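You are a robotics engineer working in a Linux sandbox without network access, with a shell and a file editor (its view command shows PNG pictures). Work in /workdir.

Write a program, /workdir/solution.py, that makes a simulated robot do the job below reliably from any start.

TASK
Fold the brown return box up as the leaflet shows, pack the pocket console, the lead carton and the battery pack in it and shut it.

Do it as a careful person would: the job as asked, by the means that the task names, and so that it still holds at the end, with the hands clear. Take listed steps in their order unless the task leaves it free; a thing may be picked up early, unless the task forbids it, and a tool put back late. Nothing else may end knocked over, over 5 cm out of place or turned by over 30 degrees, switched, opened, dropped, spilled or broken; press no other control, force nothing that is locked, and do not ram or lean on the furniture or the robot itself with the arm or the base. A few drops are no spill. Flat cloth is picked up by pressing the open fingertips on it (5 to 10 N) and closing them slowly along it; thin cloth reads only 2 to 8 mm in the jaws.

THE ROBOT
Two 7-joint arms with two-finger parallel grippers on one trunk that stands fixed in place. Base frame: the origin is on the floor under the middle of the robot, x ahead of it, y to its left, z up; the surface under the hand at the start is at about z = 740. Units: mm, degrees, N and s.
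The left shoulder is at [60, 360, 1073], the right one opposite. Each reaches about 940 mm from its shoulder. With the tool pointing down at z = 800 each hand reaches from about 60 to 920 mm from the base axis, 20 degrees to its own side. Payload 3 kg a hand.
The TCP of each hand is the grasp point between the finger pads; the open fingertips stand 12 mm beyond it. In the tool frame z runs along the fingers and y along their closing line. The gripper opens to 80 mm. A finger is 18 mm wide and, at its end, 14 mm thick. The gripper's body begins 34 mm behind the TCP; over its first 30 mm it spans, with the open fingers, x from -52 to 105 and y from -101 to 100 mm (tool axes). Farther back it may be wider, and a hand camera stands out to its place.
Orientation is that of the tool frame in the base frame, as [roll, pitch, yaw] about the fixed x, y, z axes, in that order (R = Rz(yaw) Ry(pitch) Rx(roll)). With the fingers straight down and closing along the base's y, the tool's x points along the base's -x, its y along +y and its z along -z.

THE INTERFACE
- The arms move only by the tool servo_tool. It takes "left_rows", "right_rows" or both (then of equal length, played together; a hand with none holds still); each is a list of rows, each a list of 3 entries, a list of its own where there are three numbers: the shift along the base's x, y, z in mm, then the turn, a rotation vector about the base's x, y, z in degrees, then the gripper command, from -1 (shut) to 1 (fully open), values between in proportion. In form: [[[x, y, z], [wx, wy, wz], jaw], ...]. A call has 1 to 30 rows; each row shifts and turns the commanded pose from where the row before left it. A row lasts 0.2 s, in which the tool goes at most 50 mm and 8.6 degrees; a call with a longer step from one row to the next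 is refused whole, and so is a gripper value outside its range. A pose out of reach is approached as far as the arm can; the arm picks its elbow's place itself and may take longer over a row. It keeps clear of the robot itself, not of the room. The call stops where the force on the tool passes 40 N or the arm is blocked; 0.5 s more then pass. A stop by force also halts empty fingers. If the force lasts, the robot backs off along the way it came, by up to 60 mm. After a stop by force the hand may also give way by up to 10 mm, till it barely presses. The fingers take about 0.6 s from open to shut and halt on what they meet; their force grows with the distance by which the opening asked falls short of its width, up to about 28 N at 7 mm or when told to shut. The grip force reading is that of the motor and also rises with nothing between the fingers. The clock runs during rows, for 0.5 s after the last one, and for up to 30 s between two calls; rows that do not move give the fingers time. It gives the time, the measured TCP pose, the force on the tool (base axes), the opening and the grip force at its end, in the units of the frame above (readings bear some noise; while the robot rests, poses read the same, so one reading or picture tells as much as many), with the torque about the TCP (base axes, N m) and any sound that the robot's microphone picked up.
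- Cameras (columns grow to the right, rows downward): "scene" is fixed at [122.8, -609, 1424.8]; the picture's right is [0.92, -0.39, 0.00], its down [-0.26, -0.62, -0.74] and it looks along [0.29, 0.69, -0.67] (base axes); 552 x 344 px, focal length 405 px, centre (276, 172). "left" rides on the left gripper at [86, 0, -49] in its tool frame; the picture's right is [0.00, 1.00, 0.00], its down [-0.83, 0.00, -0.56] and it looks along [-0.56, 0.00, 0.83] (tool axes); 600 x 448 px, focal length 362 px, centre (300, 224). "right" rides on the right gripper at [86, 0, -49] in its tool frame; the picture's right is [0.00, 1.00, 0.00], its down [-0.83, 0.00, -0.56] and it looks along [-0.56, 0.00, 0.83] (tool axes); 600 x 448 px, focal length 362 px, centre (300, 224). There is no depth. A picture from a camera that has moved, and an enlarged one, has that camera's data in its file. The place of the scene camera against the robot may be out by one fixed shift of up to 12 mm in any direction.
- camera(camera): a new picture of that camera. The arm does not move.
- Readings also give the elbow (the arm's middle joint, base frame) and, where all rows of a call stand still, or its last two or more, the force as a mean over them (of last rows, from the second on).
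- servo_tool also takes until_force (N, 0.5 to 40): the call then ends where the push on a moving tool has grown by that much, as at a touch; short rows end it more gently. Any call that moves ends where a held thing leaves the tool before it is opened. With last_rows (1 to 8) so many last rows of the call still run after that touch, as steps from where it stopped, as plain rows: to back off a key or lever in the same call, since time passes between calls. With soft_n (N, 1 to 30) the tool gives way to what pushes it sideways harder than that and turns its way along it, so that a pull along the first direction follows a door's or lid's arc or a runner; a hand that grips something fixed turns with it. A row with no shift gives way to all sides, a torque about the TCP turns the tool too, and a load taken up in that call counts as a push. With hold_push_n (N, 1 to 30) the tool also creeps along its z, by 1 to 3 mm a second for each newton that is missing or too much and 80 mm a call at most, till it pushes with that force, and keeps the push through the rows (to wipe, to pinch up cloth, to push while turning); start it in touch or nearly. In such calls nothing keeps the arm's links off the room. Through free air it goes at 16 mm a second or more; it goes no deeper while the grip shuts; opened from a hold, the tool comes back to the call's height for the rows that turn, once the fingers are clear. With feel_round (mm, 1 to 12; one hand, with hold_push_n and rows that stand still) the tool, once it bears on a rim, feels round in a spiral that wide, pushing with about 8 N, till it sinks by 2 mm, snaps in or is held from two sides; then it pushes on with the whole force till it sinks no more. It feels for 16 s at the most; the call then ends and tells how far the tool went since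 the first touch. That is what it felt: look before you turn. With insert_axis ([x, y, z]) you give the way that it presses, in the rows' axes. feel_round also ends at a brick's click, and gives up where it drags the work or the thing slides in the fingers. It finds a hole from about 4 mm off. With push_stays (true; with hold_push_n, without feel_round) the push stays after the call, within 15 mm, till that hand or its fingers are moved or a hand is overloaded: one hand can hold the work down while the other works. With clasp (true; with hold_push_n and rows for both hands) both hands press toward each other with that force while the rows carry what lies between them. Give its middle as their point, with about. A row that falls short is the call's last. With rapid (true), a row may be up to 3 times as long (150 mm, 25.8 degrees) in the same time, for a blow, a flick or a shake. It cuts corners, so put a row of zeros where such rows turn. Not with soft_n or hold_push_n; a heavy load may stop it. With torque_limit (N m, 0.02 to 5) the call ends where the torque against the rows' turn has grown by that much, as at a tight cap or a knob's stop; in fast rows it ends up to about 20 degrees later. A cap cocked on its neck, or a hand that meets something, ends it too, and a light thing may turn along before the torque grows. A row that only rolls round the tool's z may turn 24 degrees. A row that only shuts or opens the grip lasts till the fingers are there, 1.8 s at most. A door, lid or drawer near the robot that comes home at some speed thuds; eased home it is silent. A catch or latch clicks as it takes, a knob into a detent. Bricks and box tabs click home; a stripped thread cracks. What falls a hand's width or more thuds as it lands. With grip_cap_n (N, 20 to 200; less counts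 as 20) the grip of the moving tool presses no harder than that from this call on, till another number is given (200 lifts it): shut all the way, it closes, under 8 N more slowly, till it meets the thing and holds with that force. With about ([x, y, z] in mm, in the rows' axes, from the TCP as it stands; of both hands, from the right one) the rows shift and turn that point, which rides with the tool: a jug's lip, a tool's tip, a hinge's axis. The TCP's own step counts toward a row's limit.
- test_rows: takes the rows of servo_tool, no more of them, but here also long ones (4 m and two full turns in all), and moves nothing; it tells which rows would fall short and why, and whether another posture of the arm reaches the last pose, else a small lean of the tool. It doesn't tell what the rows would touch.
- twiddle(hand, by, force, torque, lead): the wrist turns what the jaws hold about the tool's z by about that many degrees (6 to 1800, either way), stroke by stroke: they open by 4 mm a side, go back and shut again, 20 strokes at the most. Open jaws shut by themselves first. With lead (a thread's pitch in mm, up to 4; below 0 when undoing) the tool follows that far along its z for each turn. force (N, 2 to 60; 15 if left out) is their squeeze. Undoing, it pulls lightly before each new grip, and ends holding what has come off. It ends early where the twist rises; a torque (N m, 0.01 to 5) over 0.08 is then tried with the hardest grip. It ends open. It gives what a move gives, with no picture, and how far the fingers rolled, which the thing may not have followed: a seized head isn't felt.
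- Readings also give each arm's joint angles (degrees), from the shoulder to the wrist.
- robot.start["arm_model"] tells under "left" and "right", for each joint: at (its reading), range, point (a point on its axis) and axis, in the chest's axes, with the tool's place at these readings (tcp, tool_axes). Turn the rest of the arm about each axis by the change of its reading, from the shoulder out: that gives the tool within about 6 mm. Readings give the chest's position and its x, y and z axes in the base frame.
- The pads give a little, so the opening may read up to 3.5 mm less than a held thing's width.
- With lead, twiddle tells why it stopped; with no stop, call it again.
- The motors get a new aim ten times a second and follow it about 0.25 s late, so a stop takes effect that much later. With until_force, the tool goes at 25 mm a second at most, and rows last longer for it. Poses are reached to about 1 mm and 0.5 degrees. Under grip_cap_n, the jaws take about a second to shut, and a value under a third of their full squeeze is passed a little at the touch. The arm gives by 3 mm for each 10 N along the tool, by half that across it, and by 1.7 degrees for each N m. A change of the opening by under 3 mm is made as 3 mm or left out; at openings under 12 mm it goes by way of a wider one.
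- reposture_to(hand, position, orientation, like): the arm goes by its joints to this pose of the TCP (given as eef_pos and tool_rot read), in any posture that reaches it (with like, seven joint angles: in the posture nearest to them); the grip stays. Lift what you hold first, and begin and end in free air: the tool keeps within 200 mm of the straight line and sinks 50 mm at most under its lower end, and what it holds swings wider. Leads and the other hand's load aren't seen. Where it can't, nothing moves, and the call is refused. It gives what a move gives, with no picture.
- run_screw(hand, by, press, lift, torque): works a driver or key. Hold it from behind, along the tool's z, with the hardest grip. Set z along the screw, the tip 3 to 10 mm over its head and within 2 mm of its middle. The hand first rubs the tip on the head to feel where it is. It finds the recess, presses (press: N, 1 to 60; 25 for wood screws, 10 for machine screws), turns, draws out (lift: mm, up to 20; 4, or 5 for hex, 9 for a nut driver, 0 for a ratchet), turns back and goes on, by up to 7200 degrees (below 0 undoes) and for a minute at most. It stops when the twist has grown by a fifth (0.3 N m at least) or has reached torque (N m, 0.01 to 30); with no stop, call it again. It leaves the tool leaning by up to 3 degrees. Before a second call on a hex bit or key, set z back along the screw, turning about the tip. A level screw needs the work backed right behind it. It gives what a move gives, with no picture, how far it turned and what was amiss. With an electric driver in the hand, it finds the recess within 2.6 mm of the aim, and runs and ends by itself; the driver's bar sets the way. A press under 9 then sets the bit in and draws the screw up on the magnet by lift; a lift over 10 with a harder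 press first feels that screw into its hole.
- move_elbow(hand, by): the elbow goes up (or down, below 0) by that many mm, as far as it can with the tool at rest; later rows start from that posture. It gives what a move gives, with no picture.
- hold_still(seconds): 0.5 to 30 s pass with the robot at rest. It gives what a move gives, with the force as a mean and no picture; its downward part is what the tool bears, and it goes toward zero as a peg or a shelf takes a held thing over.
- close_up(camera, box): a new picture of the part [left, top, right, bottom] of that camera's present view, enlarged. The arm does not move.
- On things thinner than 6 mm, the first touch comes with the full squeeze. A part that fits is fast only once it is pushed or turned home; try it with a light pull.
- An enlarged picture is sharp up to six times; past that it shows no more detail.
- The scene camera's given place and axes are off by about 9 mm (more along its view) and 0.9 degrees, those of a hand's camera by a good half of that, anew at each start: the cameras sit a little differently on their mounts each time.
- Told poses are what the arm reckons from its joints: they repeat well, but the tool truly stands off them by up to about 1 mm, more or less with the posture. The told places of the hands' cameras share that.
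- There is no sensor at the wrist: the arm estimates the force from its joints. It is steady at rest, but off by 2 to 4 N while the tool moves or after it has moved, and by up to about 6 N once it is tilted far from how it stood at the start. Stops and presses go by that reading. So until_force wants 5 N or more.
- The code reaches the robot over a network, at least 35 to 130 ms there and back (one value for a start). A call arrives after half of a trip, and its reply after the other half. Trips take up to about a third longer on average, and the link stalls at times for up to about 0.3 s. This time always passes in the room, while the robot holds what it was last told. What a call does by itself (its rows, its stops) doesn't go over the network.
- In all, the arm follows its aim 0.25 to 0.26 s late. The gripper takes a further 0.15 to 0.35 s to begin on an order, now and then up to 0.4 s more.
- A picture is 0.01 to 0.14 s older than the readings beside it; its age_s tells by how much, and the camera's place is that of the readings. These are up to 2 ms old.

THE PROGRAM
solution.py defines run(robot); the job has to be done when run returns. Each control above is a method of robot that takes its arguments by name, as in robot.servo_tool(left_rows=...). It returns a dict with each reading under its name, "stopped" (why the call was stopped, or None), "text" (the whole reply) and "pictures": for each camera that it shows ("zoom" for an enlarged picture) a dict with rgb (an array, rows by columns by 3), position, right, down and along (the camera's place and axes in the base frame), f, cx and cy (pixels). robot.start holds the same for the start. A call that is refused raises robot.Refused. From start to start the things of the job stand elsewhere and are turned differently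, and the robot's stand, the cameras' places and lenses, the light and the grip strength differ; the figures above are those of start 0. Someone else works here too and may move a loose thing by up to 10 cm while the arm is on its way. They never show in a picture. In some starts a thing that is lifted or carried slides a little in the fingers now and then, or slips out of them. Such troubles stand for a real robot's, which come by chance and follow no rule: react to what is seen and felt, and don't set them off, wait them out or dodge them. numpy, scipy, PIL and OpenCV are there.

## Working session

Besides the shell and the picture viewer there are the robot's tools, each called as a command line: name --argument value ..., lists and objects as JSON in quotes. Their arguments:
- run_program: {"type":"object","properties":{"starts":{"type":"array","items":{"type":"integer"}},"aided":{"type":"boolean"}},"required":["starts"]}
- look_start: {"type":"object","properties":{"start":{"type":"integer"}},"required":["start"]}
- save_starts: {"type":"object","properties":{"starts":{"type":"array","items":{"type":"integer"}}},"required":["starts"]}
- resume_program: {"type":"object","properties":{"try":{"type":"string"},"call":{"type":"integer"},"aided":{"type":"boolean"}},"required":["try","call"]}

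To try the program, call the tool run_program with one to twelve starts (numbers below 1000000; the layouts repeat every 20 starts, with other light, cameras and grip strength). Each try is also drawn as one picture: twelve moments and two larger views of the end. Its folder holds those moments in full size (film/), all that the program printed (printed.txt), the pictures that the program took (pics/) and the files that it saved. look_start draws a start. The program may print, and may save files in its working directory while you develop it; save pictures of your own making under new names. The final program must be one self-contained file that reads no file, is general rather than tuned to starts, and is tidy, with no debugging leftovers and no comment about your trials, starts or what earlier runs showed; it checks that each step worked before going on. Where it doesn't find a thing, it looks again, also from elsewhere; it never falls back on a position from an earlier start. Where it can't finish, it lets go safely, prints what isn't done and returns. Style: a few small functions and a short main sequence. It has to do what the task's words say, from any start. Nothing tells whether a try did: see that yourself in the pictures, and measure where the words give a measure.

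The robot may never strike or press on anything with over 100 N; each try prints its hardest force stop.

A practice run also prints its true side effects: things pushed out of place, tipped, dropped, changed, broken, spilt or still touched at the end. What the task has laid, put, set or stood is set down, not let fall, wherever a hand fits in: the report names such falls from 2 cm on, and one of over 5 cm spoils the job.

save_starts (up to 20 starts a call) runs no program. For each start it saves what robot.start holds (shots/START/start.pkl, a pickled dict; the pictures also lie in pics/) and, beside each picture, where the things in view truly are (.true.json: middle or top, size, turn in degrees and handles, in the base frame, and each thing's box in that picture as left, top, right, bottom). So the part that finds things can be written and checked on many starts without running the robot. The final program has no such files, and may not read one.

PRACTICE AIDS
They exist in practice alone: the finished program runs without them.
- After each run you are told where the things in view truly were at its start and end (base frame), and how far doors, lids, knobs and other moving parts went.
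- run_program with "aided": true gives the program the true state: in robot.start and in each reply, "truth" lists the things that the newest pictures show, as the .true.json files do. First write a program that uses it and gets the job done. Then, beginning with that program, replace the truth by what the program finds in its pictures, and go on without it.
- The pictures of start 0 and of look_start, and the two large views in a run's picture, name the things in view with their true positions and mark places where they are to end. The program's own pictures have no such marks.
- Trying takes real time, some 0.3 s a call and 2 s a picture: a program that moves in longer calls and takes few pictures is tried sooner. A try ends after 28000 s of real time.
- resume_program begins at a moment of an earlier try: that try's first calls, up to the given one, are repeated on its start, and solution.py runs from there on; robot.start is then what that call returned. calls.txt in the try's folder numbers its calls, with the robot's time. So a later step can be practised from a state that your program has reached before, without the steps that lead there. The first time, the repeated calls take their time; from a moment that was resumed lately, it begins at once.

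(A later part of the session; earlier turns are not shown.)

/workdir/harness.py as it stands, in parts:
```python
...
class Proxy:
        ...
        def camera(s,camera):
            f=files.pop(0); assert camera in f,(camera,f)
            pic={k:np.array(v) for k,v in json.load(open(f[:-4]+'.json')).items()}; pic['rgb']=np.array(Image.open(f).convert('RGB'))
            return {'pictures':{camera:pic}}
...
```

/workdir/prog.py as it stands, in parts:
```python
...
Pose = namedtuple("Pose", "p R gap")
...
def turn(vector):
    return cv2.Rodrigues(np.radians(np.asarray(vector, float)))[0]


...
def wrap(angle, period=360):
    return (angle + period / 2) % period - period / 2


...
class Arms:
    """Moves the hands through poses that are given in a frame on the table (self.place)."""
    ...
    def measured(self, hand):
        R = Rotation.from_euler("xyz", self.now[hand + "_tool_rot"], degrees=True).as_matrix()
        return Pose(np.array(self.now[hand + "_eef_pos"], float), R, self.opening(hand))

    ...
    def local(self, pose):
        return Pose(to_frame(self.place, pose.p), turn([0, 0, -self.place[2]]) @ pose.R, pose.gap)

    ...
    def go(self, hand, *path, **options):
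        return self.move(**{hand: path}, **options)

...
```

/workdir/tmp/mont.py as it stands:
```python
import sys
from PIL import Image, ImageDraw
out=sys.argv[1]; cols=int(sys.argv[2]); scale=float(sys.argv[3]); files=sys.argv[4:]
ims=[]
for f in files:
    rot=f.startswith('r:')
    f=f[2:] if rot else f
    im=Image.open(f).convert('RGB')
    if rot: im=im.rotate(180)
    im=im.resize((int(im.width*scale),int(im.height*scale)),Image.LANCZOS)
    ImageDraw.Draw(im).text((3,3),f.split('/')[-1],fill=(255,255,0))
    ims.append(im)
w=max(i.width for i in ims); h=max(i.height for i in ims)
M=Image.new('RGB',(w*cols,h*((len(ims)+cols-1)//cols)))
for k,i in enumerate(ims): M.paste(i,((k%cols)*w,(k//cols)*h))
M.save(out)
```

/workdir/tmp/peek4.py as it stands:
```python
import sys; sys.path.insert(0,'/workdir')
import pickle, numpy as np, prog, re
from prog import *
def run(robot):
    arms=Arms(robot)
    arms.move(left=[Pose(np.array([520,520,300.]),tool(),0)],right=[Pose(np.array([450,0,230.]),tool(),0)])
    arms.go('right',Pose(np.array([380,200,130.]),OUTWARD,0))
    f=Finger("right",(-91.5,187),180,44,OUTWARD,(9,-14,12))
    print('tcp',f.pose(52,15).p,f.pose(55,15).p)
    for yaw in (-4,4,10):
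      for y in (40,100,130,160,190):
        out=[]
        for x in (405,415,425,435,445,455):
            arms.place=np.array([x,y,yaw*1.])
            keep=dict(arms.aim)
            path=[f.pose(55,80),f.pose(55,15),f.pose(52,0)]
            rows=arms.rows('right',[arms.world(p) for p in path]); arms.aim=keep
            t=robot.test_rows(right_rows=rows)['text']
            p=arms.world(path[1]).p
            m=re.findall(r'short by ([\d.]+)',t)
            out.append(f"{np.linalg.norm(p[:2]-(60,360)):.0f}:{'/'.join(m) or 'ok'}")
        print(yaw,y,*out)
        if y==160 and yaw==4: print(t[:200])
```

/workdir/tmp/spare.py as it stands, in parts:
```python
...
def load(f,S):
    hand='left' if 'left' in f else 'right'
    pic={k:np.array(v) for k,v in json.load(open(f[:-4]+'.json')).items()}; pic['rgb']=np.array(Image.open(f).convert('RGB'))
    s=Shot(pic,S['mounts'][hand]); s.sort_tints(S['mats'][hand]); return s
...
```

```bash
cd /workdir; cat solution.py | sed -n 860,1300p
```

```text
def pry_strip(arms, sink):
    """Lifts the end of the strip that makes the front wall, so that it stays ajar."""
    radius = STRIP_FINGER.length - catch_edge(arms, STRIP_FINGER, sink)
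    arms.go("right", *(behind_strip(angle, radius - less) for angle, less in (
        (5, 0), (10, 1), (15, 2), (20, 3), (30, 8), (36, 14), (40, 20))), mm=3.5)
    arms.wait(2)
    arms.go("right", STRIP_FINGER.pose(115, 50), mm=12)


def roll_strip(arms, curled):
    """Rolls the strip up and over the ears, till it hangs between the jaws."""
    def pad(v, z, roll, gap):
        return put((-50, v, z), tool(180, 0, -roll), gap, (0, -gap / 2, 12))

    if curled:
        arms.travel(right=pad(-132, 26, 38, 80))
        arms.go("right", pad(-80, 34, 35, 60), mm=5)
    else:
        arms.travel(right=STRIP_FINGER.pose(117, 15))
        touch_down(arms, STRIP_FINGER, 3)
        arms.go("right", *(behind_strip(*stage) for stage in (
            (2, 100), (10, 97), (20, 94), (30, 90, 5, 12), (40, 88, 12, 24), (55, 86, 20, 36), (70, 84, 25, 42),
            (85, 83, 28, 50), (100, 83, 30, 56), (120, 83, 33, 56))), mm=6, deg=3)
    arms.go("right", pad(-79, 40, 33, 40), pad(-79, 45, 35, 26), mm=4)
    arms.go("right", pad(-79, 27, 35, 26), mm=3)
    arms.wait(4)
    if arms.joints("right")[4] > 55:  # a straight wrist, turned so far, would flip over as the hand rights itself
        arms.lift_elbow("right", slack=0)
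    arms.go("right", pad(-78, 30, 24, 36), pad(-78, 28, 8, 34), pad(-78, 20, 0, 34), mm=4, deg=3)
    arms.go("right", pad(-78, 20, 0, 22), mm=3)


def astride(height, gap, roll=0):
    """The right hand with its fingers on both sides of the front wall."""
    return Pose(np.array([-50, -73, height]), tool(180, 0, roll), gap)


def hover(arms):
    arms.go("right", astride(26, 20), mm=3)
    if arms.force("right")[2] < 7:
        arms.trim(right=astride(26, 20))


def press_and_rock(arms, gap, then, rolls):
    """Bears on the wall with the palm, changes the grip and rocks the hand."""
    arms.press("right", astride(22, gap), 24, mm=1.5)
    arms.grip("right", then)
    arms.go("right", *(astride(arms.aimed("right").p[2], then, roll) for roll in rolls * 3), mm=1.5, deg=2)
    arms.grip("right", 20)
    hover(arms)


def seat_tabs(arms):
    """Closes the doubled wall lightly, works its tabs into their slots till they click and presses them home."""
    hover(arms)
    for gap in (7, 6, 7.5, 5):
        for height, roll in ((31, 0), (33, -6), (35, -12)):
            if arms.grip("right", gap) > 12:  # the tabs have caught on the floor
                arms.go("right", astride(height, gap, roll), mm=1.5, deg=2)
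        if not 6 < arms.opening("right") < 19:
            raise Trouble("the front wall is not doubled over")
        press_and_rock(arms, gap, 0, (13, -2))
        if arms.heard.count("click") >= 2:
            break
    press_and_rock(arms, 20, 20, (6, -4))
    arms.go("right", astride(30, 40), mm=4)


def fold_front_wall(job):
    shapes = [dict(zip(STRIP, angles)) for angles in ((0, 0, 0), (3, 20, 8), (52, 55, 60), (90, 88, 92))]
    job.arms.heard = ""
    for attempt in range(6):
        angles = [job.box.get(name, 0) for name in STRIP]
        with recovering(job):
            pin(job, "left", 0, 66, tool(-90, 45), gap=28)
            if sum(angles) < 12:
                pry_strip(job.arms, .5 + .3 * attempt)
            else:
                roll_strip(job.arms, curled=angles[0] > 30)
                job.arms.go("left", shifted(job.arms.aimed("left"), (0, 0, 14)), mm=5)
                seat_tabs(job.arms)
        seated = job.arms.heard.count("click") >= 2
        job.look(*STRIP[:1 if seated else 3], shapes=shapes[3:] if seated else shapes)
        if seated and job.box["front"] > 82:
            return
    raise Trouble("the front wall's tabs have not clicked home")


def round_flap(back, lid, roll, gap=0, off=0):
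    """The left hand with its fingers round the flap, or so far off it."""
    return Pose(np.array([-20, *along_lid(back, lid) + (30 + off) * unit(90 - roll)]), tool(180, 0, roll), gap)


def tipped(pose, tilt):
    """A pose on the box, as the box is tipped over its front edge."""
    R, edge = turn([tilt, 0, 0]), np.array([0, -78, 0])
    return Pose(edge + R @ (pose.p - edge), R @ pose.R, pose.gap)


def take_flap(job):
    """Tips the box by its front wall, so that the lid leaves the table, and takes the flap with the left hand."""
    arms, hold = job.arms, Pose(np.array([0, -73, 30]), tool(), 0)
    back, lid, flap = (job.box.get(name, 0) for name in ("back", "lid", "flap"))
    roll = min(90 - back - lid - flap, 76)
    arms.travel(right=shifted(hold, gap=40))
    if arms.grip("right", 0) < 5:
        raise Trouble("the front wall is not in the jaws")
    arms.go("right", tipped(hold, 8), tipped(hold, 16), mm=10, deg=3)
    arms.travel(height=200, left=tipped(round_flap(back, lid, roll, 70, 50), 16))
    arms.go("left", tipped(round_flap(back, lid, roll, 70), 16), mm=15)
    arms.grip("left", 0)
    stages = np.linspace((16, back, lid, roll), (0, 30, 3, 55), 9)
    arms.move(left=[tipped(round_flap(*stage), tilt) for tilt, *stage in stages], right=[tipped(hold, tilt) for tilt, *_ in stages])
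    return hold


def fold_back_wall_and_flap(job):
    """Swings the back wall upright by the flap, then folds the flap over while laying the lid back on the table."""
    def swing(start, end, count):
        job.arms.go("left", *(round_flap(*stage) for stage in np.linspace(start, end, count)), mm=15, deg=4)
        if job.arms.opening("left") < 1:
            raise Trouble("the flap is not in the jaws")

    for attempt in range(4):
        with recovering(job):
            hold = take_flap(job)
            job.arms.go("right", hold._replace(R=tool(180, 0, 6)), deg=2)
            swing((30, 3, 55), (90, 10, 28), 10)
            swing((90, 10, 28), (30, 8, 52), 8)
            job.arms.go("right", hold, deg=2)
            swing((30, 8, 52), (0, 0, -26), 10)
            swing((0, 0, -26), (0, 0, 22), 5)
            job.arms.wait(4)
            job.arms.grip("left", 40)
            job.arms.grip("right", 40)
        job.look("back", "lid", "flap", v=200)
        if job.box["flap"] > 35 and job.box["back"] + job.box["lid"] < 15:
            return
    raise Trouble("the back wall and the flap are not creased")


def fold_wings(job):
    pins = {"left": (50, 232, tool(-90, 20), 30), "right": (-45, 180, tool(90, 40), 50)}
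    far_tip = turn([0, 2.5, 0]) @ LEANING, (-9, -32, 12), 64
    Pair("wing", 91.5, 44, {"left": 222, "right": 187}, pins, far_tip, good=(84, 97)).stand_up(job, 6, "back")


def raise_lid(job):
    """Swings lid and back wall upright by the flap, and lets them sink back to leave the box open."""
    arms = job.arms
    for attempt in range(3):
        with recovering(job):
            back, lid = job.box["back"], job.box["lid"]
            astride = round_flap(back, lid, 90 - back - lid - job.box["flap"], 28)._replace(R=tool(180, 0, 20 - back))
            arms.travel(height=150, right=put((-55, -51, 130), tool(100, 45), 80))
            pin(job, "right", -55, -51, tool(62, 45), gap=80, top=54)
            arms.travel(height=astride.p[2] + 90, left=shifted(astride, (0, 12, 30)))
            arms.go("left", astride, round_flap(back, lid, 22 - back, 28), mm=10)
            if arms.grip("left", 0) < 1:
                raise Trouble("the flap is not in the jaws")
            swing = [round_flap(angle, min(angle / 4, 8), max(22 - .55 * angle, -12)) for angle in np.linspace(back + 5, 85, 12)]
            arms.go("left", *swing[:-2], mm=10, deg=4)
            with suppress(Trouble):
                arms.go("left", *swing[-2:], mm=10, deg=4)
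            arms.wait(5)
            arms.go("left", *(round_flap(angle, 4, max(22 - .6 * angle, -12)) for angle in (70, 60, 50)), mm=15, deg=5)
            arms.grip("left", 40)
            arms.go("left", shifted(arms.aimed("left"), (0, 0, 60)))
            job.box.update(back=30, lid=18, flap=40)
        job.look("back", "lid", "flap", v=170)
        if job.box["back"] > 15 and job.box["back"] + job.box["lid"] > 30:
            return
    raise Trouble("the lid does not stay up")


# ---------------------------------------------------------------- packing

# A thing is known by its tints, the glossy battery by its label alone. A slot is u, v and the hand's heading
# in the box. The carton is held lightly and off its middle, so that the fingers miss the ears.
Item = namedtuple("Item", "name size tints label slot off_middle squeeze")
ITEMS = [Item("pocket console", (112, 54, 18), ("purple", "grey"), None, (-39, 4, 270), 0, 200),
         Item("lead carton", (85, 42, 20), ("orange", "grey"), None, (39, 32, 180), 18, 20),
         Item("battery pack", (58, 44, 17), ("teal",), (47, 33, .2), (38, -27, 270), 0, 200)]


def holding(item, floor, heading, gap=0):
    """The pose in which the fingers are round an item whose middle lies over that point of a floor."""
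    return put(floor, tool(heading), gap, (-item.off_middle, 0, 18.5))


def item_solids(item, state, part=None):
    """The item, or a part of it that lies in the middle of its top."""
    length, width, height = part or item.size
    top = state.get("floor", 0) + item.size[2]
    return [to_base(place_of(state), block((-length / 2, length / 2), (-width / 2, width / 2), (top - height, top)))]


def locate(job, item, shot):
    """The item's place, and the height of what it lies on, if the shot shows it."""
    def solids_of(state):
        return item_solids(item, state, item.label)

    thing = ndimage.binary_fill_holes(shot.shows(*item.tints)).astype("f4")
    around = shot.shows("mat", "board", "card", "grey") * (1 - thing)
    foreign = shot.shows(*{"purple", "orange", "teal", "yellow", "red"} - {*item.tints})
    gain = shot.from_above(3 * shot.shows(item.tints[0]) + 1.5 * thing - 1 - 2 * foreign, item.size[2] + 4)
    state, score = best_match(gain, solids_of, range(0, 180, 6))
    spot = to_base(place_of(state), (0, 0, 0))
    on_card = (abs(to_frame(job.arms.place, spot)[:2]) < 90).all()
    state["floor"] = 3 if on_card else 8 * (job.room_at("board", [spot]).item() < 0)
    looks, ranges = [(cv2.blur(thing, (3, 3)), thing, around)], dict(x=10, y=10, yaw=8)
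    state, support = fit([shot], looks, solids_of, settle([shot], looks, solids_of, [state], ranges), ranges)
    return state if score > .8 and support > 8 else None


def find(job, item):
    """Looks for the item on the order board, then around the box, then all over the table."""
    board = GRID.reshape(-1, 2)[job.room["board"].argmin()]
    beside = [job.arms.place[:2] + (0, y) for y in (-100, 150)]
    for spot in (board, *beside, (480, -320), (700, -250), (700, 50)):
        hand = "left" if spot[1] > 150 else "right"
        with recovering(job):
            shot, = job.shoot_from(**{hand: view(to_frame(job.arms.place, (*spot, TABLE)), tilt=20)})
            state = locate(job, item, shot)
            if state:
                return state
    raise Trouble(f"the {item.name} is not found")


def pick(job, item, state):
    """Takes the item across its width, after a last look from just above it. Gives the pose of the grasp."""
    arms, width = job.arms, item.size[1]
    for approach in range(4):
        middle = to_frame(arms.place, to_base(place_of(state), (0, 0, state["floor"])))
        heading = 135 + (state["yaw"] - arms.place[2] - 135) % 180
        grasp = holding(item, middle, heading, width + (8 if state["floor"] == 3 else 18))
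        if approach and np.linalg.norm(grasp.p[:2] - arms.at("right").p[:2]) < 10:
            break
        arms.travel(height=130, right=raised(grasp, 85))
        state = locate(job, item, job.shoot("right")) or find(job, item)
    arms.go("right", raised(grasp, 48), mm=15)
    if not arms.go("right", grasp, mm=5, until_force=9):
        raise Trouble(f"the fingers met something beside the {item.name}")
    if abs(arms.grip("right", 0, grip_cap_n=item.squeeze) - width + 1) > 4:
        raise Trouble(f"the {item.name} is not in the jaws")
    return grasp


def set_down(arms, item, pose):
    """Carries the item over a pose and lowers it. Lets go only if it has come down onto that floor."""
    arms.travel(height=105, carrying=True, right=raised(shifted(pose, gap=0), 105))
    if arms.opening("right") < item.size[1] - 8:
        raise Trouble(f"the {item.name} has slipped out")
    arms.go("right", shifted(pose, (0, 0, -2), 0), mm=5, carrying=True, until_force=8)
    if arms.at("right").p[2] > pose.p[2] + 12:
        return False
    arms.grip("right", item.size[1] + 5, grip_cap_n=200)
    arms.go("right", raised(arms.aimed("right"), 84), mm=12)
    return True


def is_packed(job, item, shot):
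    state = locate(job, item, shot)
    corners = state and to_frame(job.arms.place, item_solids(item, state)[0][0])
    return bool(state) and (abs(corners[:, :2] - (0, 7)) < (89, 69)).all()


def pack(job):
    homes = {}
    for attempt in range(9):
        shot = job.look(v=30)[0]
        missing = [item for item in ITEMS if not is_packed(job, item, shot)]
        make_room(job, LID_NEEDS, slide_tray, slack=25)
        if not missing:
            return
        item = missing[0]
        state, slot = find(job, item), holding(item, (*item.slot[:2], 3), item.slot[2])
        with recovering(job):
            job.arms.give_way("left", slot)
            grasp = pick(job, item, state)
            home = homes.setdefault(item, job.arms.world(grasp))
            if not any(set_down(job.arms, item, pose) for pose in (slot, job.arms.local(home))):
                raise Trouble(f"there is no room for the {item.name}")
    raise Trouble("not all three things lie in the box")


# ---------------------------------------------------------------- shutting

def on_lid(back, lid, distance, roll, gap=0):
    """The left hand with the back of a fingertip on the outer face of the lid."""
    return put((-10, *along_lid(back, lid, distance) + 1.5 * unit(back + lid - 90)), tool(180, 0, roll), gap, (0, -14 - gap / 2, 12))


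def from_behind(v, z, roll):
    """The open left hand, pointing at the box, with the tip of its lower finger at (v, z)."""
    return put((-10, v, z), tool(180, 0, roll), 80, (0, 40, 12))


def over_hinge(ajar):
    """The left hand's open fingers on the back wall and on the lid, which they keep so far ajar."""
    cos, sin = unit(ajar)
    return from_behind(78, 42, ajar + np.degrees(np.arcsin((1.5 - 1.5 * sin + 10.5 * cos) / 80)))


def in_front(v, z, lean=55, edge=9):
    """The right hand, pointing at the box, with the upper (9) or lower (-9) edge of its fingertips at (v, z)."""
    return put((10, v, z), tool(90, lean), 60, (edge, 0, 12))


def on_flap(lid, flap, distance):
    angle = 90 + lid + flap
    return in_front(*along_lid(90, lid) + distance * unit(angle) + 1.5 * unit(angle - 90))


def on_flap_edge(lid, flap, off=0):
    """The flat of the right fingertips against the flap's free edge, or so far off it."""
    return in_front(*along_lid(90, lid) + 44 * unit(90 + lid + flap) + off * unit(145), edge=-2)


def swing_lid_over(job):
    """Pushes the lid upright from behind, then the back wall, till the left hand holds the lid ajar over the box."""
    arms, back, lid = job.arms, job.box["back"], job.box["lid"]
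    pin(job, "right", 10, -73, tool(90, 70), gap=60, top=54)
    held = arms.force("right")[2]
    stages = [(back - 4, lid, 62)] * int(back + lid < 95)
    stages += [stage for stage in ((40, 22, 58), (50, 27, 56)) if sum(stage[:2]) > back + lid] + [(58, 32, 54)]
    first, *rest = [raised(on_lid(back, lid, 126, roll), 90) for back, lid, roll in stages]
    for R in (tool(180, 0, 30), first.R):
        arms.travel(height=230, left=Pose(first.p + (0, 50, 140), R, 0))
    arms.travel(height=0, left=shifted(first, (0, 50, 35)))
    arms.go("left", first, mm=25)
    arms.go("left", *rest, mm=8, deg=3)
    arms.go("left", *(on_lid(58, 32, *stage) for stage in ((122, 58, 20), (116, 63, 40), (108, 68, 60), (98, 74, 80))), mm=5, deg=2)
    arms.go("left", from_behind(100, 52.5, 74), from_behind(87, 51, 72), from_behind(80, 45, 66), mm=4, deg=2)
    arms.go("left", *map(over_hinge, (55, 45, 35, 27)), mm=5, deg=3)
    if arms.force("right")[2] < held - 12:
        raise Trouble("the box has slid from under the right hand")


def tuck_flap(arms, flap):
    """Bends the flap under with the right hand and lowers the lid, so that the flap goes in behind the front wall."""
    arms.go("right", in_front(-73, 61, 70, -9), mm=4)
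    arms.go("right", in_front(-130, 63, 70, -9), on_flap_edge(62, flap, 45), on_flap_edge(62, flap, 15), mm=30, deg=6)
    arms.go("right", *(on_flap_edge(*stage) for stage in np.linspace((62, flap), (64, 80), 5)), on_flap(63, 95, 32), on_flap(63, 108, 30), mm=5)
    for lid, flap, distance in ((68, 108, 26), (73, 106, 22), (77, 103, 15)):
        arms.move(mm=4, deg=1, left=[over_hinge(90 - lid)], right=[on_flap(lid, flap, distance)])
    arms.go("right", shifted(arms.aimed("right"), (0, -15, 3)), in_front(-110, 90), mm=5)


def press_lid(arms):
    arms.go("left", *map(over_hinge, (8, 4, 1, -2)), mm=3, deg=1)
    arms.go("left", over_hinge(10), mm=4, deg=2)
    arms.go("left", *(shifted(arms.aimed("left"), by) for by in ((0, 10, 5), (0, 15, 110))), mm=10)


def lid_slope(job, shots):
    """How far the lid stands ajar: the slope at which its print looks alike in both shots."""
    def likeness(ajar):
        u, way = np.meshgrid(np.arange(-80, 80, 2.), np.arange(20, 135, 2.))
        v, z = np.moveaxis(along_lid(job.box["back"], 0, 0) + (0, 1.5) + way[..., None] * unit(180 - ajar), -1, 0)
        faces = [sample(shot.light, shot.pixels(to_base(job.arms.place, np.dstack([u, v, z])))) for shot in shots]
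        return np.corrcoef([(face - cv2.blur(face, (15, 15))).ravel() for face in faces])[0, 1]

    best, ajar = max((likeness(ajar), ajar) for ajar in range(-6, 40))
    return ajar if best > .4 else 90


def shut(job):
    shapes = [{}] + [dict(back=back, lid=lid, flap=flap) for back, lid, flap in ((89, 91, 88), (52, 52, 30))]
    ajar = 90
    for attempt in range(4):
        with recovering(job):
            if ajar > 13:
                swing_lid_over(job)
                tuck_flap(job.arms, job.box["flap"])
            else:
                job.arms.travel(height=170, left=shifted(over_hinge(16), (0, 10, 5)))
            press_lid(job.arms)
        shots = job.look("back", "lid", v=20, shapes=shapes)
        ajar = lid_slope(job, shots) if job.box["back"] > 80 else 90
        if ajar < 3:
            return
    raise Trouble("the lid does not stay shut")


# ---------------------------------------------------------------- the job

@contextmanager
def recovering(job):
    """Lets go if the attempt inside fails, so that the caller can look and try again."""
    try:
        yield
    except Trouble as trouble:
        print("Looking again:", trouble)
        let_go(job)


def let_go(job):
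    """Sets down what is carried, eases the jaws open and takes the hands up and apart, the higher one first."""
    arms = job.arms
    for hand in sorted(HANDS, key=lambda hand: -arms.at(hand).p[2]):
        with suppress(Trouble):
            if arms.aim[hand].gap == 0 and arms.opening(hand) > 35:
                arms.go(hand, shifted(arms.aimed(hand), (0, 0, 15 - arms.aimed(hand).p[2])), mm=5, until_force=8)
        with suppress(Trouble):
            if arms.opening(hand) > 1:
                arms.grip(hand, np.clip(arms.opening(hand) + 10, 40, 80))
        arms.rise(hand, np.clip(arms.at(hand).p[2] + 50, 160, 260))
        if arms.at(hand).p[2] > 140:
            arms.untwist(hand)
            with suppress(Trouble):
                outward = np.clip(380 - SIDE[hand] * arms.aim[hand].p[1], -15, 100)
                arms.go(hand, shifted(arms.aimed(hand), (0, SIDE[hand] * outward, 20)))


STEPS = [
    ("find the box", Job.survey),
    ("make room for the tray", lambda job: make_room(job, TRAY_NEEDS, slide_blank)),
    ("fold the sides up", fold_sides),
    ("fold the ears in", fold_ears),
    ("fold the front wall", fold_front_wall),
    ("make room for the lid", lambda job: make_room(job, LID_NEEDS, slide_tray)),
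    ("fold the back wall and the flap", fold_back_wall_and_flap),
    ("fold the wings", fold_wings),
    ("raise the lid", raise_lid),
    ("pack the console, the carton and the battery", pack),
    ("shut the lid", shut),
]


def run(robot):
    job = Job(robot)
    for number, (_, step) in enumerate(STEPS):
        try:
            step(job)
        except (Trouble, robot.Refused) as trouble:
            let_go(job)
            print(f"Stopped: {trouble}. Not done:", ", ".join(name for name, _ in STEPS[number:]))
            return
    print("The box is folded, packed and shut.")
```

```bash
cd /workdir; for r in 144_start93:148 144_start96:155 144_start98:149; do d=${r%%:*}; c=${r##*:}; echo == $d; sed -n "$((c-3)),$((c+3))p" runs/$d/calls.txt | cut -c1-400; done; ls runs/144_start93; cat runs/144_start93/printed.txt | head -30
```

```text
== 144_start93
145 284.3 s servo_tool
146 288.7 s servo_tool
147 290.4 s servo_tool
148 296.0 s servo_tool
149 297.3 s servo_tool
150 299.7 s servo_tool
151 301.6 s servo_tool
== 144_start96
152 308.9 s servo_tool
153 313.3 s servo_tool
154 314.9 s servo_tool
155 320.9 s servo_tool
156 322.1 s servo_tool
157 324.5 s servo_tool
158 325.9 s reposture_to
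== 144_start98
146 286.9 s servo_tool
147 287.6 s servo_tool
148 289.1 s servo_tool
149 295.0 s servo_tool
150 296.1 s servo_tool
151 298.4 s servo_tool
152 299.7 s servo_tool
calls.txt
film
film.png
pics
printed.txt
solution.py
Looking again: a move was stopped: stopped in row 25 (left hand): the force on the tool passed its limit at 52 N (the readings are from after the stop); the commanded pose is now the measured one
Looking again: a move was stopped: stopped in row 4 (right hand): the held thing left the tool; the commanded pose is now the measured one
The box is folded, packed and shut.
```

```bash
cd /workdir; cat > tmp/peek3.py <<'EOF'
import sys; sys.path.insert(0,'/workdir')
import pickle, numpy as np, prog
from prog import *
def run(robot):
    s=pickle.load(open('/workdir/runs/137_start80/job0.pkl','rb'))['start']
    class P:
        start={**s,**robot.start}; Refused=robot.Refused
        def __getattr__(self,n):
            def f(**k):
                r=getattr(robot,n)(**k)
                print(n,r['stopped'],'R',r['right_eef_pos'],r['right_tool_rot'],r['right_force'],r['right_joint angles'],r['right_elbow'],'\n    L',r['left_eef_pos'],r['left_force'],r['left_joint angles'],r['left_elbow'])
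                return r
            return f
    arms=Arms(P())
    arms.aim['right']=arms.aim['right']._replace(gap=0)
    L=arms.measured('left'); Rr=arms.measured('right')
    yaw=np.degrees(np.arctan2(L.R[1,0],L.R[0,0]))+90
    head=np.degrees(np.arctan2(Rr.R[1,0],Rr.R[0,0]))-yaw
    start=wrap(-90-head)
    print('yaw',yaw,'start',start,L.p,Rr.p)
    hinge=Rr.p-45*Rr.R[:,0]; up=-Rr.R[:,2]
    def at(a):
        T=turn(-up*(a-start)); return arms.local(Pose(hinge+T@(Rr.p-hinge),T@Rr.R,0))
    last=start
    for a in (70,100,115,125,135,145):
        try: arms.go('right',*map(at,np.linspace(last,a,4)[1:]))
        except Trouble as e: print(e); robot.camera(camera='scene'); break
        last=a
        if a>=115: robot.camera(camera='scene')
EOF
cp tmp/peek3.py solution.py
```

```text
(no output)
```

resume_program --try "144_start93" --call 147

```text
start 93: the program ran to its end; ended at 300 s after 10 calls; force stops 0; side effects: parcel lid is still touched; parcel right front ear is still touched; picture: runs/145_start93/film.png
truly, at the start (base frame, mm): brown return box middle [461.0, 250.0, 741.0], turned 5.0 degrees; pocket console middle [452.0, -112.0, 757.0], turned -144.0 degrees; brown return box inside top [461.0, 252.0, 743.0], turned 5.0 degrees; lead carton middle [501.0, -187.0, 758.0], turned -151.0 degrees; battery pack middle [547.0, -258.0, 756.0], turned -141.0 degrees; yellow cloth middle [749.0, -264.0, 766.0], its own corners [[750.0, -282.0, 741.0], [741.0, -158.0, 741.0], [727.0, -343.0, 755.0], [770.0, -377.0, 741.0]], 20% lying open; order board middle [495.0, -179.0, 744.0], turned -147.0 degrees; brown return box front wall middle [469.0, 148.0, 741.0], turned to -0.0 degrees (shut 90.0, open 0.0); brown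 return box wall top middle [472.0, 119.0, 741.0], turned to -0.0 degrees (shut 90.0, open 0.0); brown return box right side middle [582.0, 260.0, 741.0], turned to 0.0 degrees (shut 90.0, open 0.0); brown return box left side middle [339.0, 240.0, 741.0], turned to 0.0 degrees (shut 90.0, open 0.0); brown return box inner wall middle [474.0, 91.0, 741.0], turned to -0.0 degrees (shut 90.0, open 0.0); brown return box back wall middle [452.0, 352.0, 741.0], turned to -0.0 degrees (shut 90.0, open 0.0); brown return box right front ear middle [591.0, 158.0, 741.0], turned to -0.0 degrees (shut 90.0, open 0.0); brown return box left front ear middle [348.0, 138.0, 741.0], turned to -0.0 degrees (shut 90.0, open 0.0); brown return box right back ear middle [574.0, 362.0, 741.0], turned to 0.0 degrees (shut 90.0, open 0.0)
truly, at the end (base frame, mm): brown return box middle [496.0, 258.0, 742.0], turned -3.0 degrees; pocket console middle [452.0, -112.0, 757.0], turned -144.0 degrees; brown return box inside top [496.0, 260.0, 743.0], turned -3.0 degrees; lead carton middle [501.0, -187.0, 758.0], turned -151.0 degrees; battery pack middle [547.0, -258.0, 756.0], turned -141.0 degrees; brown return box lid middle [507.0, 457.0, 741.0], turned to 0.8 degrees (shut 90.0, open 0.0); brown return box right front ear middle [572.0, 205.0, 767.0], turned to 144.8 degrees (shut 90.0, open 0.0); brown return box right side middle [591.0, 253.0, 768.0], turned to 91.9 degrees (shut 90.0, open 0.0); brown return box lid flap middle [512.0, 550.0, 741.0], turned to 0.0 degrees (shut 90.0, open 0.0); brown return box back wall middle [502.0, 360.0, 742.0], turned to -1.1 degrees (shut 90.0, open 0.0); brown return box front wall middle [490.0, 156.0, 741.0], turned to 0.3 degrees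 (shut 90.0, open 0.0); brown return box right lid wing middle [618.0, 454.0, 742.0], turned to 0.5 degrees (shut 90.0, open 0.0); brown return box right back ear middle [567.0, 331.0, 767.0], turned to 83.9 degrees (shut 90.0, open 0.0); brown return box left lid wing middle [396.0, 466.0, 742.0], turned to 0.1 degrees (shut 90.0, open 0.0); brown return box wall top middle [489.0, 127.0, 742.0], turned to 0.2 degrees (shut 90.0, open 0.0); brown return box left back ear middle [430.0, 338.0, 770.0], turned to 83.7 degrees (shut 90.0, open 0.0)
truly, parts that move: brown return box front wall turns from 90 (shut) to 0 (open) degrees: -0 at the start, -0.1 to 0.4 on the way, 0.3 at the end; brown return box wall top turns from 90 (shut) to 0 (open) degrees: -0 at the start, -0.2 to 0.2 on the way, 0.2 at the end; brown return box right side turns from 90 (shut) to 0 (open) degrees: 0 at the start, 0 to 154.1 on the way, 91.9 at the end; brown return box left side turns from 90 (shut) to 0 (open) degrees: 0 at the start, 0 to 145.4 on the way, 85.9 at the end; brown return box inner wall turns from 90 (shut) to 0 (open) degrees: -0 at the start, -0 to 0.2 on the way, 0.2 at the end; brown return box back wall turns from 90 (shut) to 0 (open) degrees: -0 at the start, -1.8 to 0.3 on the way, -1.1 at the end; brown return box right front ear turns from 90 (shut) to 0 (open) degrees: -0 at the start, -56.5 to 144.8 on the way, 144.8 at the end; brown return box left front ear turns from 90 (shut) to 0 (open) degrees: -0 at the start, -21 to 145.3 on the way, 83.9 at the end
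yaw -2.8999999999999915 start -15.300000000000011 [506.5 455.5 757.8] [596.8 136.1 778.1]
servo_tool None R [544.5, 166.6, 776.7] [-179.3, 1.9, -162.9] [-0.5, 1.0, -0.8] [50.0, 51.8, -2.9, 84.8, 1.0, 42.1, 30.4] [256.0, -132.8, 1203.2] 
    L [506.9, 455.5, 757.8] [-2.9, -0.9, 19.2] [-14.1, 28.8, -3.9, 131.7, 47.9, 42.0, 26.8] [275.9, 420.0, 1310.1]
servo_tool None R [543.2, 189.9, 776.9] [179.7, 2.2, 167.1] [-1.5, 0.7, 1.0] [55.4, 55.1, -8.3, 79.1, 7.0, 45.1, 58.7] [243.8, -115.0, 1186.8] 
    L [506.9, 455.4, 757.8] [-2.1, -1.1, 18.5] [-14.1, 28.8, -3.9, 131.7, 47.9, 42.1, 26.7] [275.9, 420.0, 1310.1]
servo_tool None R [547.2, 200.7, 776.9] [179.1, 1.8, 152.3] [-1.9, 1.2, 0.8] [57.1, 57.5, -10.7, 74.8, 10.0, 47.4, 72.4] [241.1, -108.1, 1174.0] 
    L [506.9, 455.4, 757.8] [-2.4, -1.1, 19.4] [-14.1, 28.8, -3.9, 131.7, 47.9, 42.1, 26.7] [275.9, 420.0, 1310.1]
servo_tool None R [551.4, 207.8, 777.0] [178.8, 2.0, 142.0] [-1.6, 1.7, 0.4] [58.3, 59.4, -12.6, 71.7, 11.7, 48.9, 82.3] [239.9, -103.0, 1165.0] 
    L [506.9, 455.4, 757.8] [-2.8, -1.0, 19.5] [-14.1, 28.8, -3.9, 131.7, 47.9, 42.1, 26.7] [275.9, 420.0, 1310.1]
servo_tool None R [556.5, 213.5, 777.3] [178.6, 1.7, 132.2] [-4.2, -0.2, 1.0] [58.9, 61.4, -14.1, 68.1, 13.5, 50.9, 91.5] [240.1, -99.9, 1153.9] 
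    L [506.9, 455.4, 757.8] [-2.8, -0.9, 19.4] [-14.1, 28.8, -3.9, 131.7, 47.9, 42.1, 26.7] [275.9, 420.0, 1310.1]
servo_tool None R [563.0, 218.1, 777.4] [178.1, 1.3, 122.1] [-2.1, 0.4, 0.4] [59.3, 63.4, -15.6, 64.8, 15.3, 52.4, 101.0] [241.1, -98.0, 1144.0] 
    L [506.9, 455.4, 757.8] [-1.8, -1.5, 18.5] [-14.1, 28.8, -3.9, 131.7, 47.9, 42.1, 26.7] [275.9, 420.0, 1310.1]
```

```bash
cd /workdir; cp prog.py solution.py; ls runs/145_start93/pics | tail -12; python3 tmp/mont.py tmp/m.png 2 1.5 $(ls runs/145_start93/pics/*scene.png | tail -4)
```

```text
186_scene.json
186_scene.png
188_scene.json
188_scene.png
190_scene.json
190_scene.png
192_scene.json
192_scene.png
```

View /workdir/tmp/m.png

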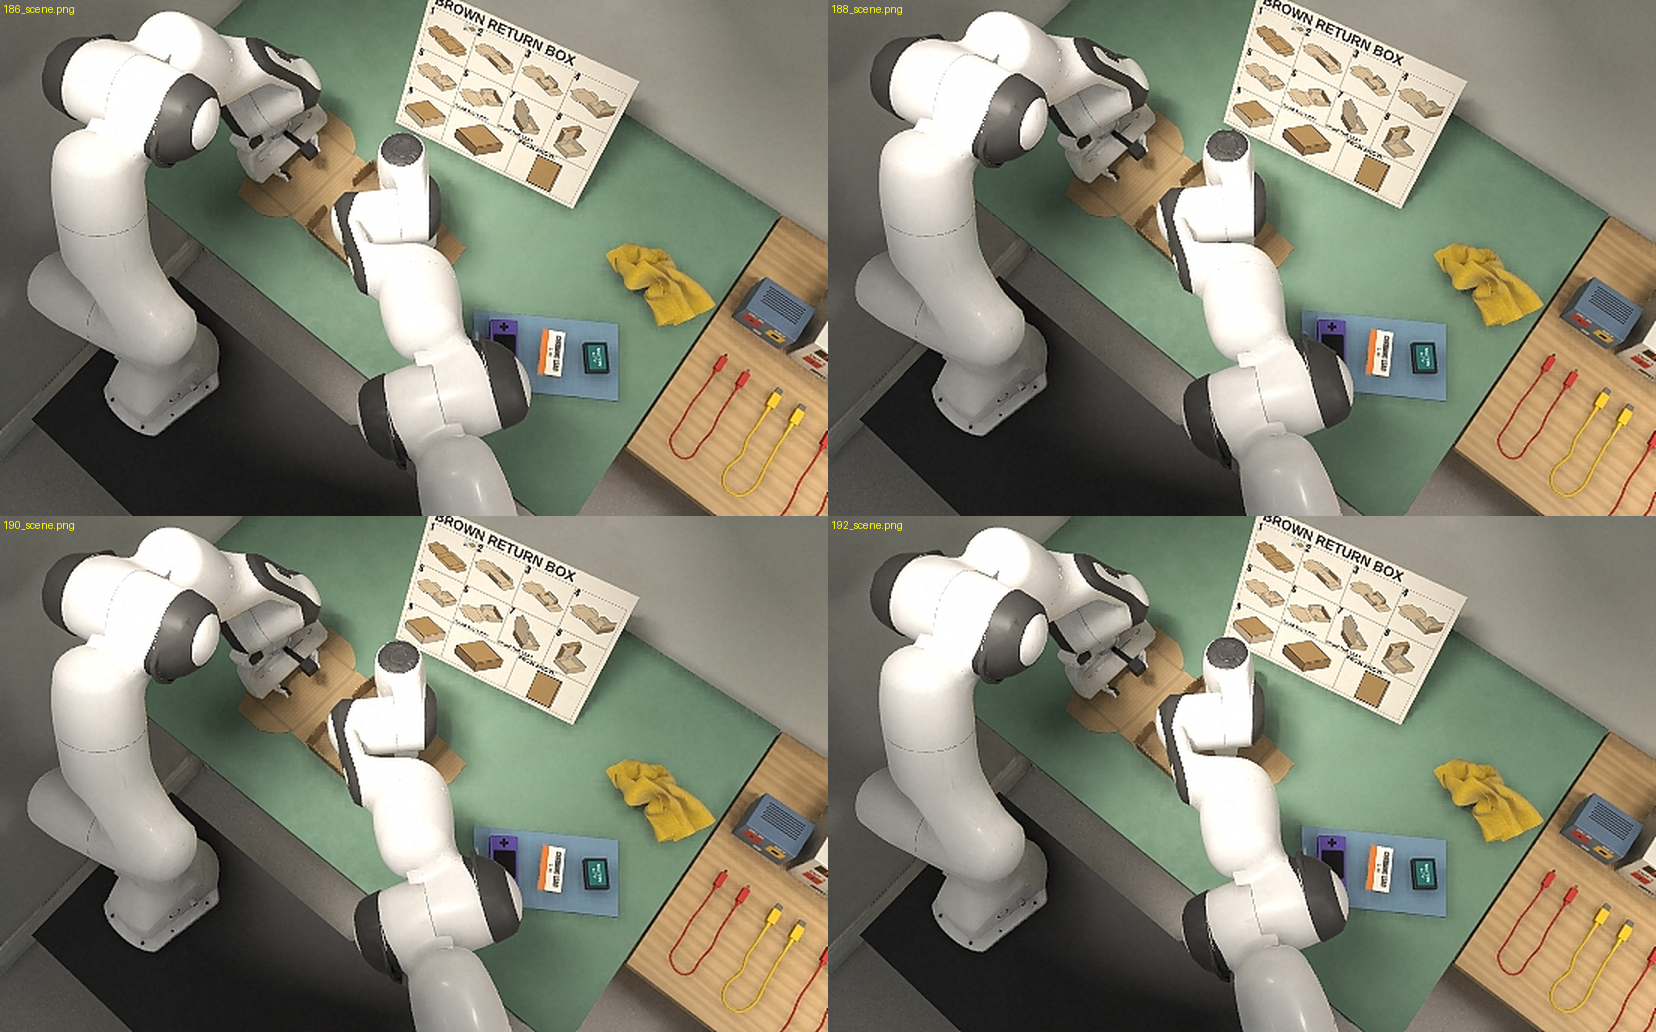

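```bash
cd /workdir; python3 - <<'EOF'
s=open('tmp/peek3.py').read()
a=s.index("    last=start")
s=s[:a]+'''    for k in range(4):
        try: arms.go('right',*map(at,np.linspace(start if k==0 else 0,145,10)))
        except Trouble as e: print(e); robot.camera(camera='scene'); robot.camera(camera='left'); robot.camera(camera='right'); break
        if k==0: robot.camera(camera='left')
        arms.go('right',*map(at,np.linspace(145,0,10)))
'''
open('tmp/peek4.py','w').write(s)
EOF
cp tmp/peek4.py solution.py
```

```text
(no output)
```

resume_program --try "144_start93" --call 147

```text
start 93: the program ran to its end; ended at 340 s after 9 calls; force stops 0; side effects: parcel lid is still touched; parcel right front ear is still touched; picture: runs/146_start93/film.png
truly, at the start (base frame, mm): brown return box middle [461.0, 250.0, 741.0], turned 5.0 degrees; pocket console middle [452.0, -112.0, 757.0], turned -144.0 degrees; brown return box inside top [461.0, 252.0, 743.0], turned 5.0 degrees; lead carton middle [501.0, -187.0, 758.0], turned -151.0 degrees; battery pack middle [547.0, -258.0, 756.0], turned -141.0 degrees; yellow cloth middle [749.0, -264.0, 766.0], its own corners [[750.0, -282.0, 741.0], [741.0, -158.0, 741.0], [727.0, -343.0, 755.0], [770.0, -377.0, 741.0]], 20% lying open; order board middle [495.0, -179.0, 744.0], turned -147.0 degrees; brown return box front wall middle [469.0, 148.0, 741.0], turned to -0.0 degrees (shut 90.0, open 0.0); brown return box wall top middle [472.0, 119.0, 741.0], turned to -0.0 degrees (shut 90.0, open 0.0); brown return box right side middle [582.0, 260.0, 741.0], turned to 0.0 degrees (shut 90.0, open 0.0); brown return box left side middle [339.0, 240.0, 741.0], turned to 0.0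 degrees (shut 90.0, open 0.0); brown return box inner wall middle [474.0, 91.0, 741.0], turned to -0.0 degrees (shut 90.0, open 0.0); brown return box back wall middle [452.0, 352.0, 741.0], turned to -0.0 degrees (shut 90.0, open 0.0); brown return box right front ear middle [591.0, 158.0, 741.0], turned to -0.0 degrees (shut 90.0, open 0.0); brown return box left front ear middle [348.0, 138.0, 741.0], turned to -0.0 degrees (shut 90.0, open 0.0); brown return box right back ear middle [574.0, 362.0, 741.0], turned to 0.0 degrees (shut 90.0, open 0.0)
truly, at the end (base frame, mm): brown return box middle [497.0, 258.0, 742.0], turned -3.0 degrees; brown return box inside top [497.0, 260.0, 743.0], turned -3.0 degrees; lead carton middle [501.0, -187.0, 758.0], turned -151.0 degrees; battery pack middle [547.0, -258.0, 756.0], turned -141.0 degrees; brown return box lid middle [507.0, 457.0, 741.0], turned to 0.0 degrees (shut 90.0, open 0.0); brown return box right front ear middle [587.0, 151.0, 767.0], turned to 0.3 degrees (shut 90.0, open 0.0); brown return box back wall middle [502.0, 360.0, 741.0], turned to -0.0 degrees (shut 90.0, open 0.0); brown return box wall top middle [490.0, 127.0, 742.0], turned to 0.1 degrees (shut 90.0, open 0.0); brown return box front wall middle [491.0, 156.0, 742.0], turned to 0.4 degrees (shut 90.0, open 0.0); brown return box inner wall middle [488.0, 99.0, 742.0], turned to 0.1 degrees (shut 90.0, open 0.0); brown return box right lid wing middle [618.0, 455.0, 742.0], turned to 0.5 degrees (shut 90.0, open 0.0); brown return box left lid wing middle [395.0, 466.0, 742.0], turned to 0.1 degrees (shut 90.0, open 0.0); brown return box right side middle [592.0, 253.0, 767.0], turned to 92.0 degrees (shut 90.0, open 0.0); brown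 return box right back ear middle [568.0, 331.0, 766.0], turned to 83.8 degrees (shut 90.0, open 0.0); brown return box left back ear middle [431.0, 338.0, 769.0], turned to 83.6 degrees (shut 90.0, open 0.0); brown return box left front ear middle [424.0, 185.0, 769.0], turned to 83.8 degrees (shut 90.0, open 0.0)
truly, parts that move: brown return box front wall turns from 90 (shut) to 0 (open) degrees: -0 at the start, -0 to 0.5 on the way, 0.4 at the end; brown return box wall top turns from 90 (shut) to 0 (open) degrees: -0 at the start, -0.1 to 0.1 on the way, 0.1 at the end; brown return box right side turns from 90 (shut) to 0 (open) degrees: 0 at the start, 0 to 92.1 on the way, 92 at the end; brown return box left side turns from 90 (shut) to 0 (open) degrees: 0 at the start, 0 to 0 on the way, 0 at the end; brown return box inner wall turns from 90 (shut) to 0 (open) degrees: -0 at the start, -0 to 0.1 on the way, 0.1 at the end; brown return box back wall turns from 90 (shut) to 0 (open) degrees: -0 at the start, -1.8 to -0 on the way, -0 at the end; brown return box right front ear turns from 90 (shut) to 0 (open) degrees: -0 at the start, -15.4 to 144.9 on the way, 0.3 at the end; brown return box left front ear turns from 90 (shut) to 0 (open) degrees: -0 at the start, -0 to 83.9 on the way, 83.8 at the end
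yaw -2.8999999999999915 start -15.300000000000011 [506.5 455.5 757.8] [596.8 136.1 778.1]
servo_tool None R [563.0, 217.9, 777.5] [177.9, 1.4, 122.0] [-1.8, 0.8, 2.4] [59.4, 63.2, -15.6, 65.1, 15.2, 52.1, 101.1] [241.0, -98.0, 1144.0] 
    L [507.0, 455.2, 757.8] [-1.7, -2.1, 18.5] [-14.1, 28.8, -3.9, 131.7, 47.9, 42.1, 26.7] [275.9, 420.0, 1310.1]
servo_tool None R [585.2, 134.6, 778.2] [-178.3, 0.3, -92.9] [-0.1, 1.1, 3.2] [35.4, 53.2, 10.0, 82.7, -13.1, 43.8, -36.3] [298.0, -173.0, 1196.8] 
    L [507.2, 455.3, 757.8] [-1.9, -1.8, 19.4] [-14.2, 28.8, -3.9, 131.7, 47.9, 42.1, 26.7] [275.9, 420.0, 1310.1]
servo_tool None R [563.1, 218.5, 777.3] [178.0, 1.4, 122.2] [-2.1, 3.6, 2.0] [59.4, 63.3, -15.5, 65.0, 15.1, 52.1, 100.9] [241.1, -98.0, 1144.1] 
    L [507.2, 455.3, 757.8] [-1.1, -2.1, 18.8] [-14.2, 28.8, -3.9, 131.7, 47.9, 42.1, 26.7] [275.9, 420.0, 1310.1]
servo_tool None R [585.3, 134.4, 778.0] [-178.0, 0.3, -92.9] [0.0, -0.6, 2.3] [35.3, 53.2, 10.1, 82.9, -13.5, 43.5, -36.1] [298.2, -173.9, 1197.0] 
    L [507.3, 455.4, 757.8] [-1.5, -1.8, 18.6] [-14.2, 28.8, -3.9, 131.7, 47.9, 42.1, 26.7] [275.9, 420.0, 1310.1]
servo_tool None R [563.0, 218.7, 777.6] [178.0, 1.3, 122.1] [-2.1, 0.9, 2.6] [59.2, 63.3, -15.3, 64.9, 14.9, 52.2, 101.1] [242.0, -98.0, 1144.0] 
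    L [507.3, 455.3, 757.8] [-1.0, -2.2, 18.6] [-14.2, 28.9, -3.9, 131.6, 47.9, 42.1, 26.7] [275.9, 420.0, 1310.1]
servo_tool None R [585.6, 134.0, 778.3] [-178.0, 0.3, -92.6] [-0.9, -3.4, 4.6] [35.0, 53.2, 10.5, 83.0, -13.9, 43.5, -36.2] [298.9, -175.0, 1197.0] 
    L [507.0, 455.2, 757.8] [-1.3, -2.7, 17.1] [-14.2, 28.8, -3.9, 131.7, 47.9, 42.1, 26.7] [275.9, 420.0, 1310.1]
servo_tool None R [563.0, 218.3, 777.5] [177.9, 1.3, 122.1] [-0.8, 2.2, 2.4] [59.0, 63.2, -15.0, 65.0, 14.6, 52.0, 101.3] [242.0, -98.1, 1144.1] 
    L [507.0, 455.2, 757.8] [-1.2, -3.0, 18.0] [-14.2, 28.8, -3.9, 131.7, 47.9, 42.1, 26.7] [275.9, 420.0, 1310.1]
servo_tool None R [585.4, 134.2, 778.0] [-178.0, 0.3, -93.1] [-1.6, -2.2, 3.4] [35.1, 53.2, 10.3, 83.0, -13.6, 43.5, -35.8] [298.0, -174.1, 1197.0] 
    L [507.1, 455.5, 757.8] [-0.8, -2.3, 17.1] [-14.2, 28.8, -3.9, 131.7, 47.9, 42.1, 26.7] [275.9, 420.0, 1310.1]
```

```bash
cd /workdir; cp prog.py solution.py; grep -H "Looking again\|Stopped" runs/1[2-4]*/printed.txt | grep -v "^runs/14[56]" | sed 's/runs\///; s/\/printed.txt//; s/; the commanded pose is now the measured one//; s/(the readings are from after the stop)//; s/Looking again: //' | cut -c1-170 | tail -50
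```

```text
136_start80:a move was stopped: stopped in row 4 (left hand): the arm was blocked (arm near the other arm)
136_start80:a move was stopped: stopped in row 3 (right hand): the force on the tool passed its limit at 65 N 
141_start84:the right hand fell short
141_start84:the right hand fell short
141_start87:the right hand fell short
141_start88:a move was stopped: stopped in row 8 (right hand): the held thing left the tool
141_start89:the right hand fell short
141_start89:the right hand fell short
141_start89:the right hand fell short
141_start89:the right hand fell short
141_start89:the right hand fell short
141_start89:the right hand fell short
141_start89:Stopped: the panels do not stay upright. Not done: fold the wings, raise the lid, pack the console, the carton and the battery, shut the lid
144_start93:a move was stopped: stopped in row 25 (left hand): the force on the tool passed its limit at 52 N 
144_start93:a move was stopped: stopped in row 4 (right hand): the held thing left the tool
144_start96:a move was stopped: stopped in row 27 (left hand): the force on the tool passed its limit at 40 N 
144_start98:a move was stopped: stopped in row 27 (left hand): the force on the tool passed its limit at 40 N 
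144_start99:a move was stopped: stopped in row 4 (right hand): the held thing left the tool
```

```bash
cd /workdir; cat > tmp/peek5.py <<'EOF'
def run(robot):
    print(robot.start['text'][:1800])
    r=robot.hold_still(seconds=1)
    print(r['left_force'],r['right_force'])
    for c in ('scene','left','right'): robot.camera(camera=c)
EOF
cp tmp/peek5.py solution.py
```

```text
(no output)
```

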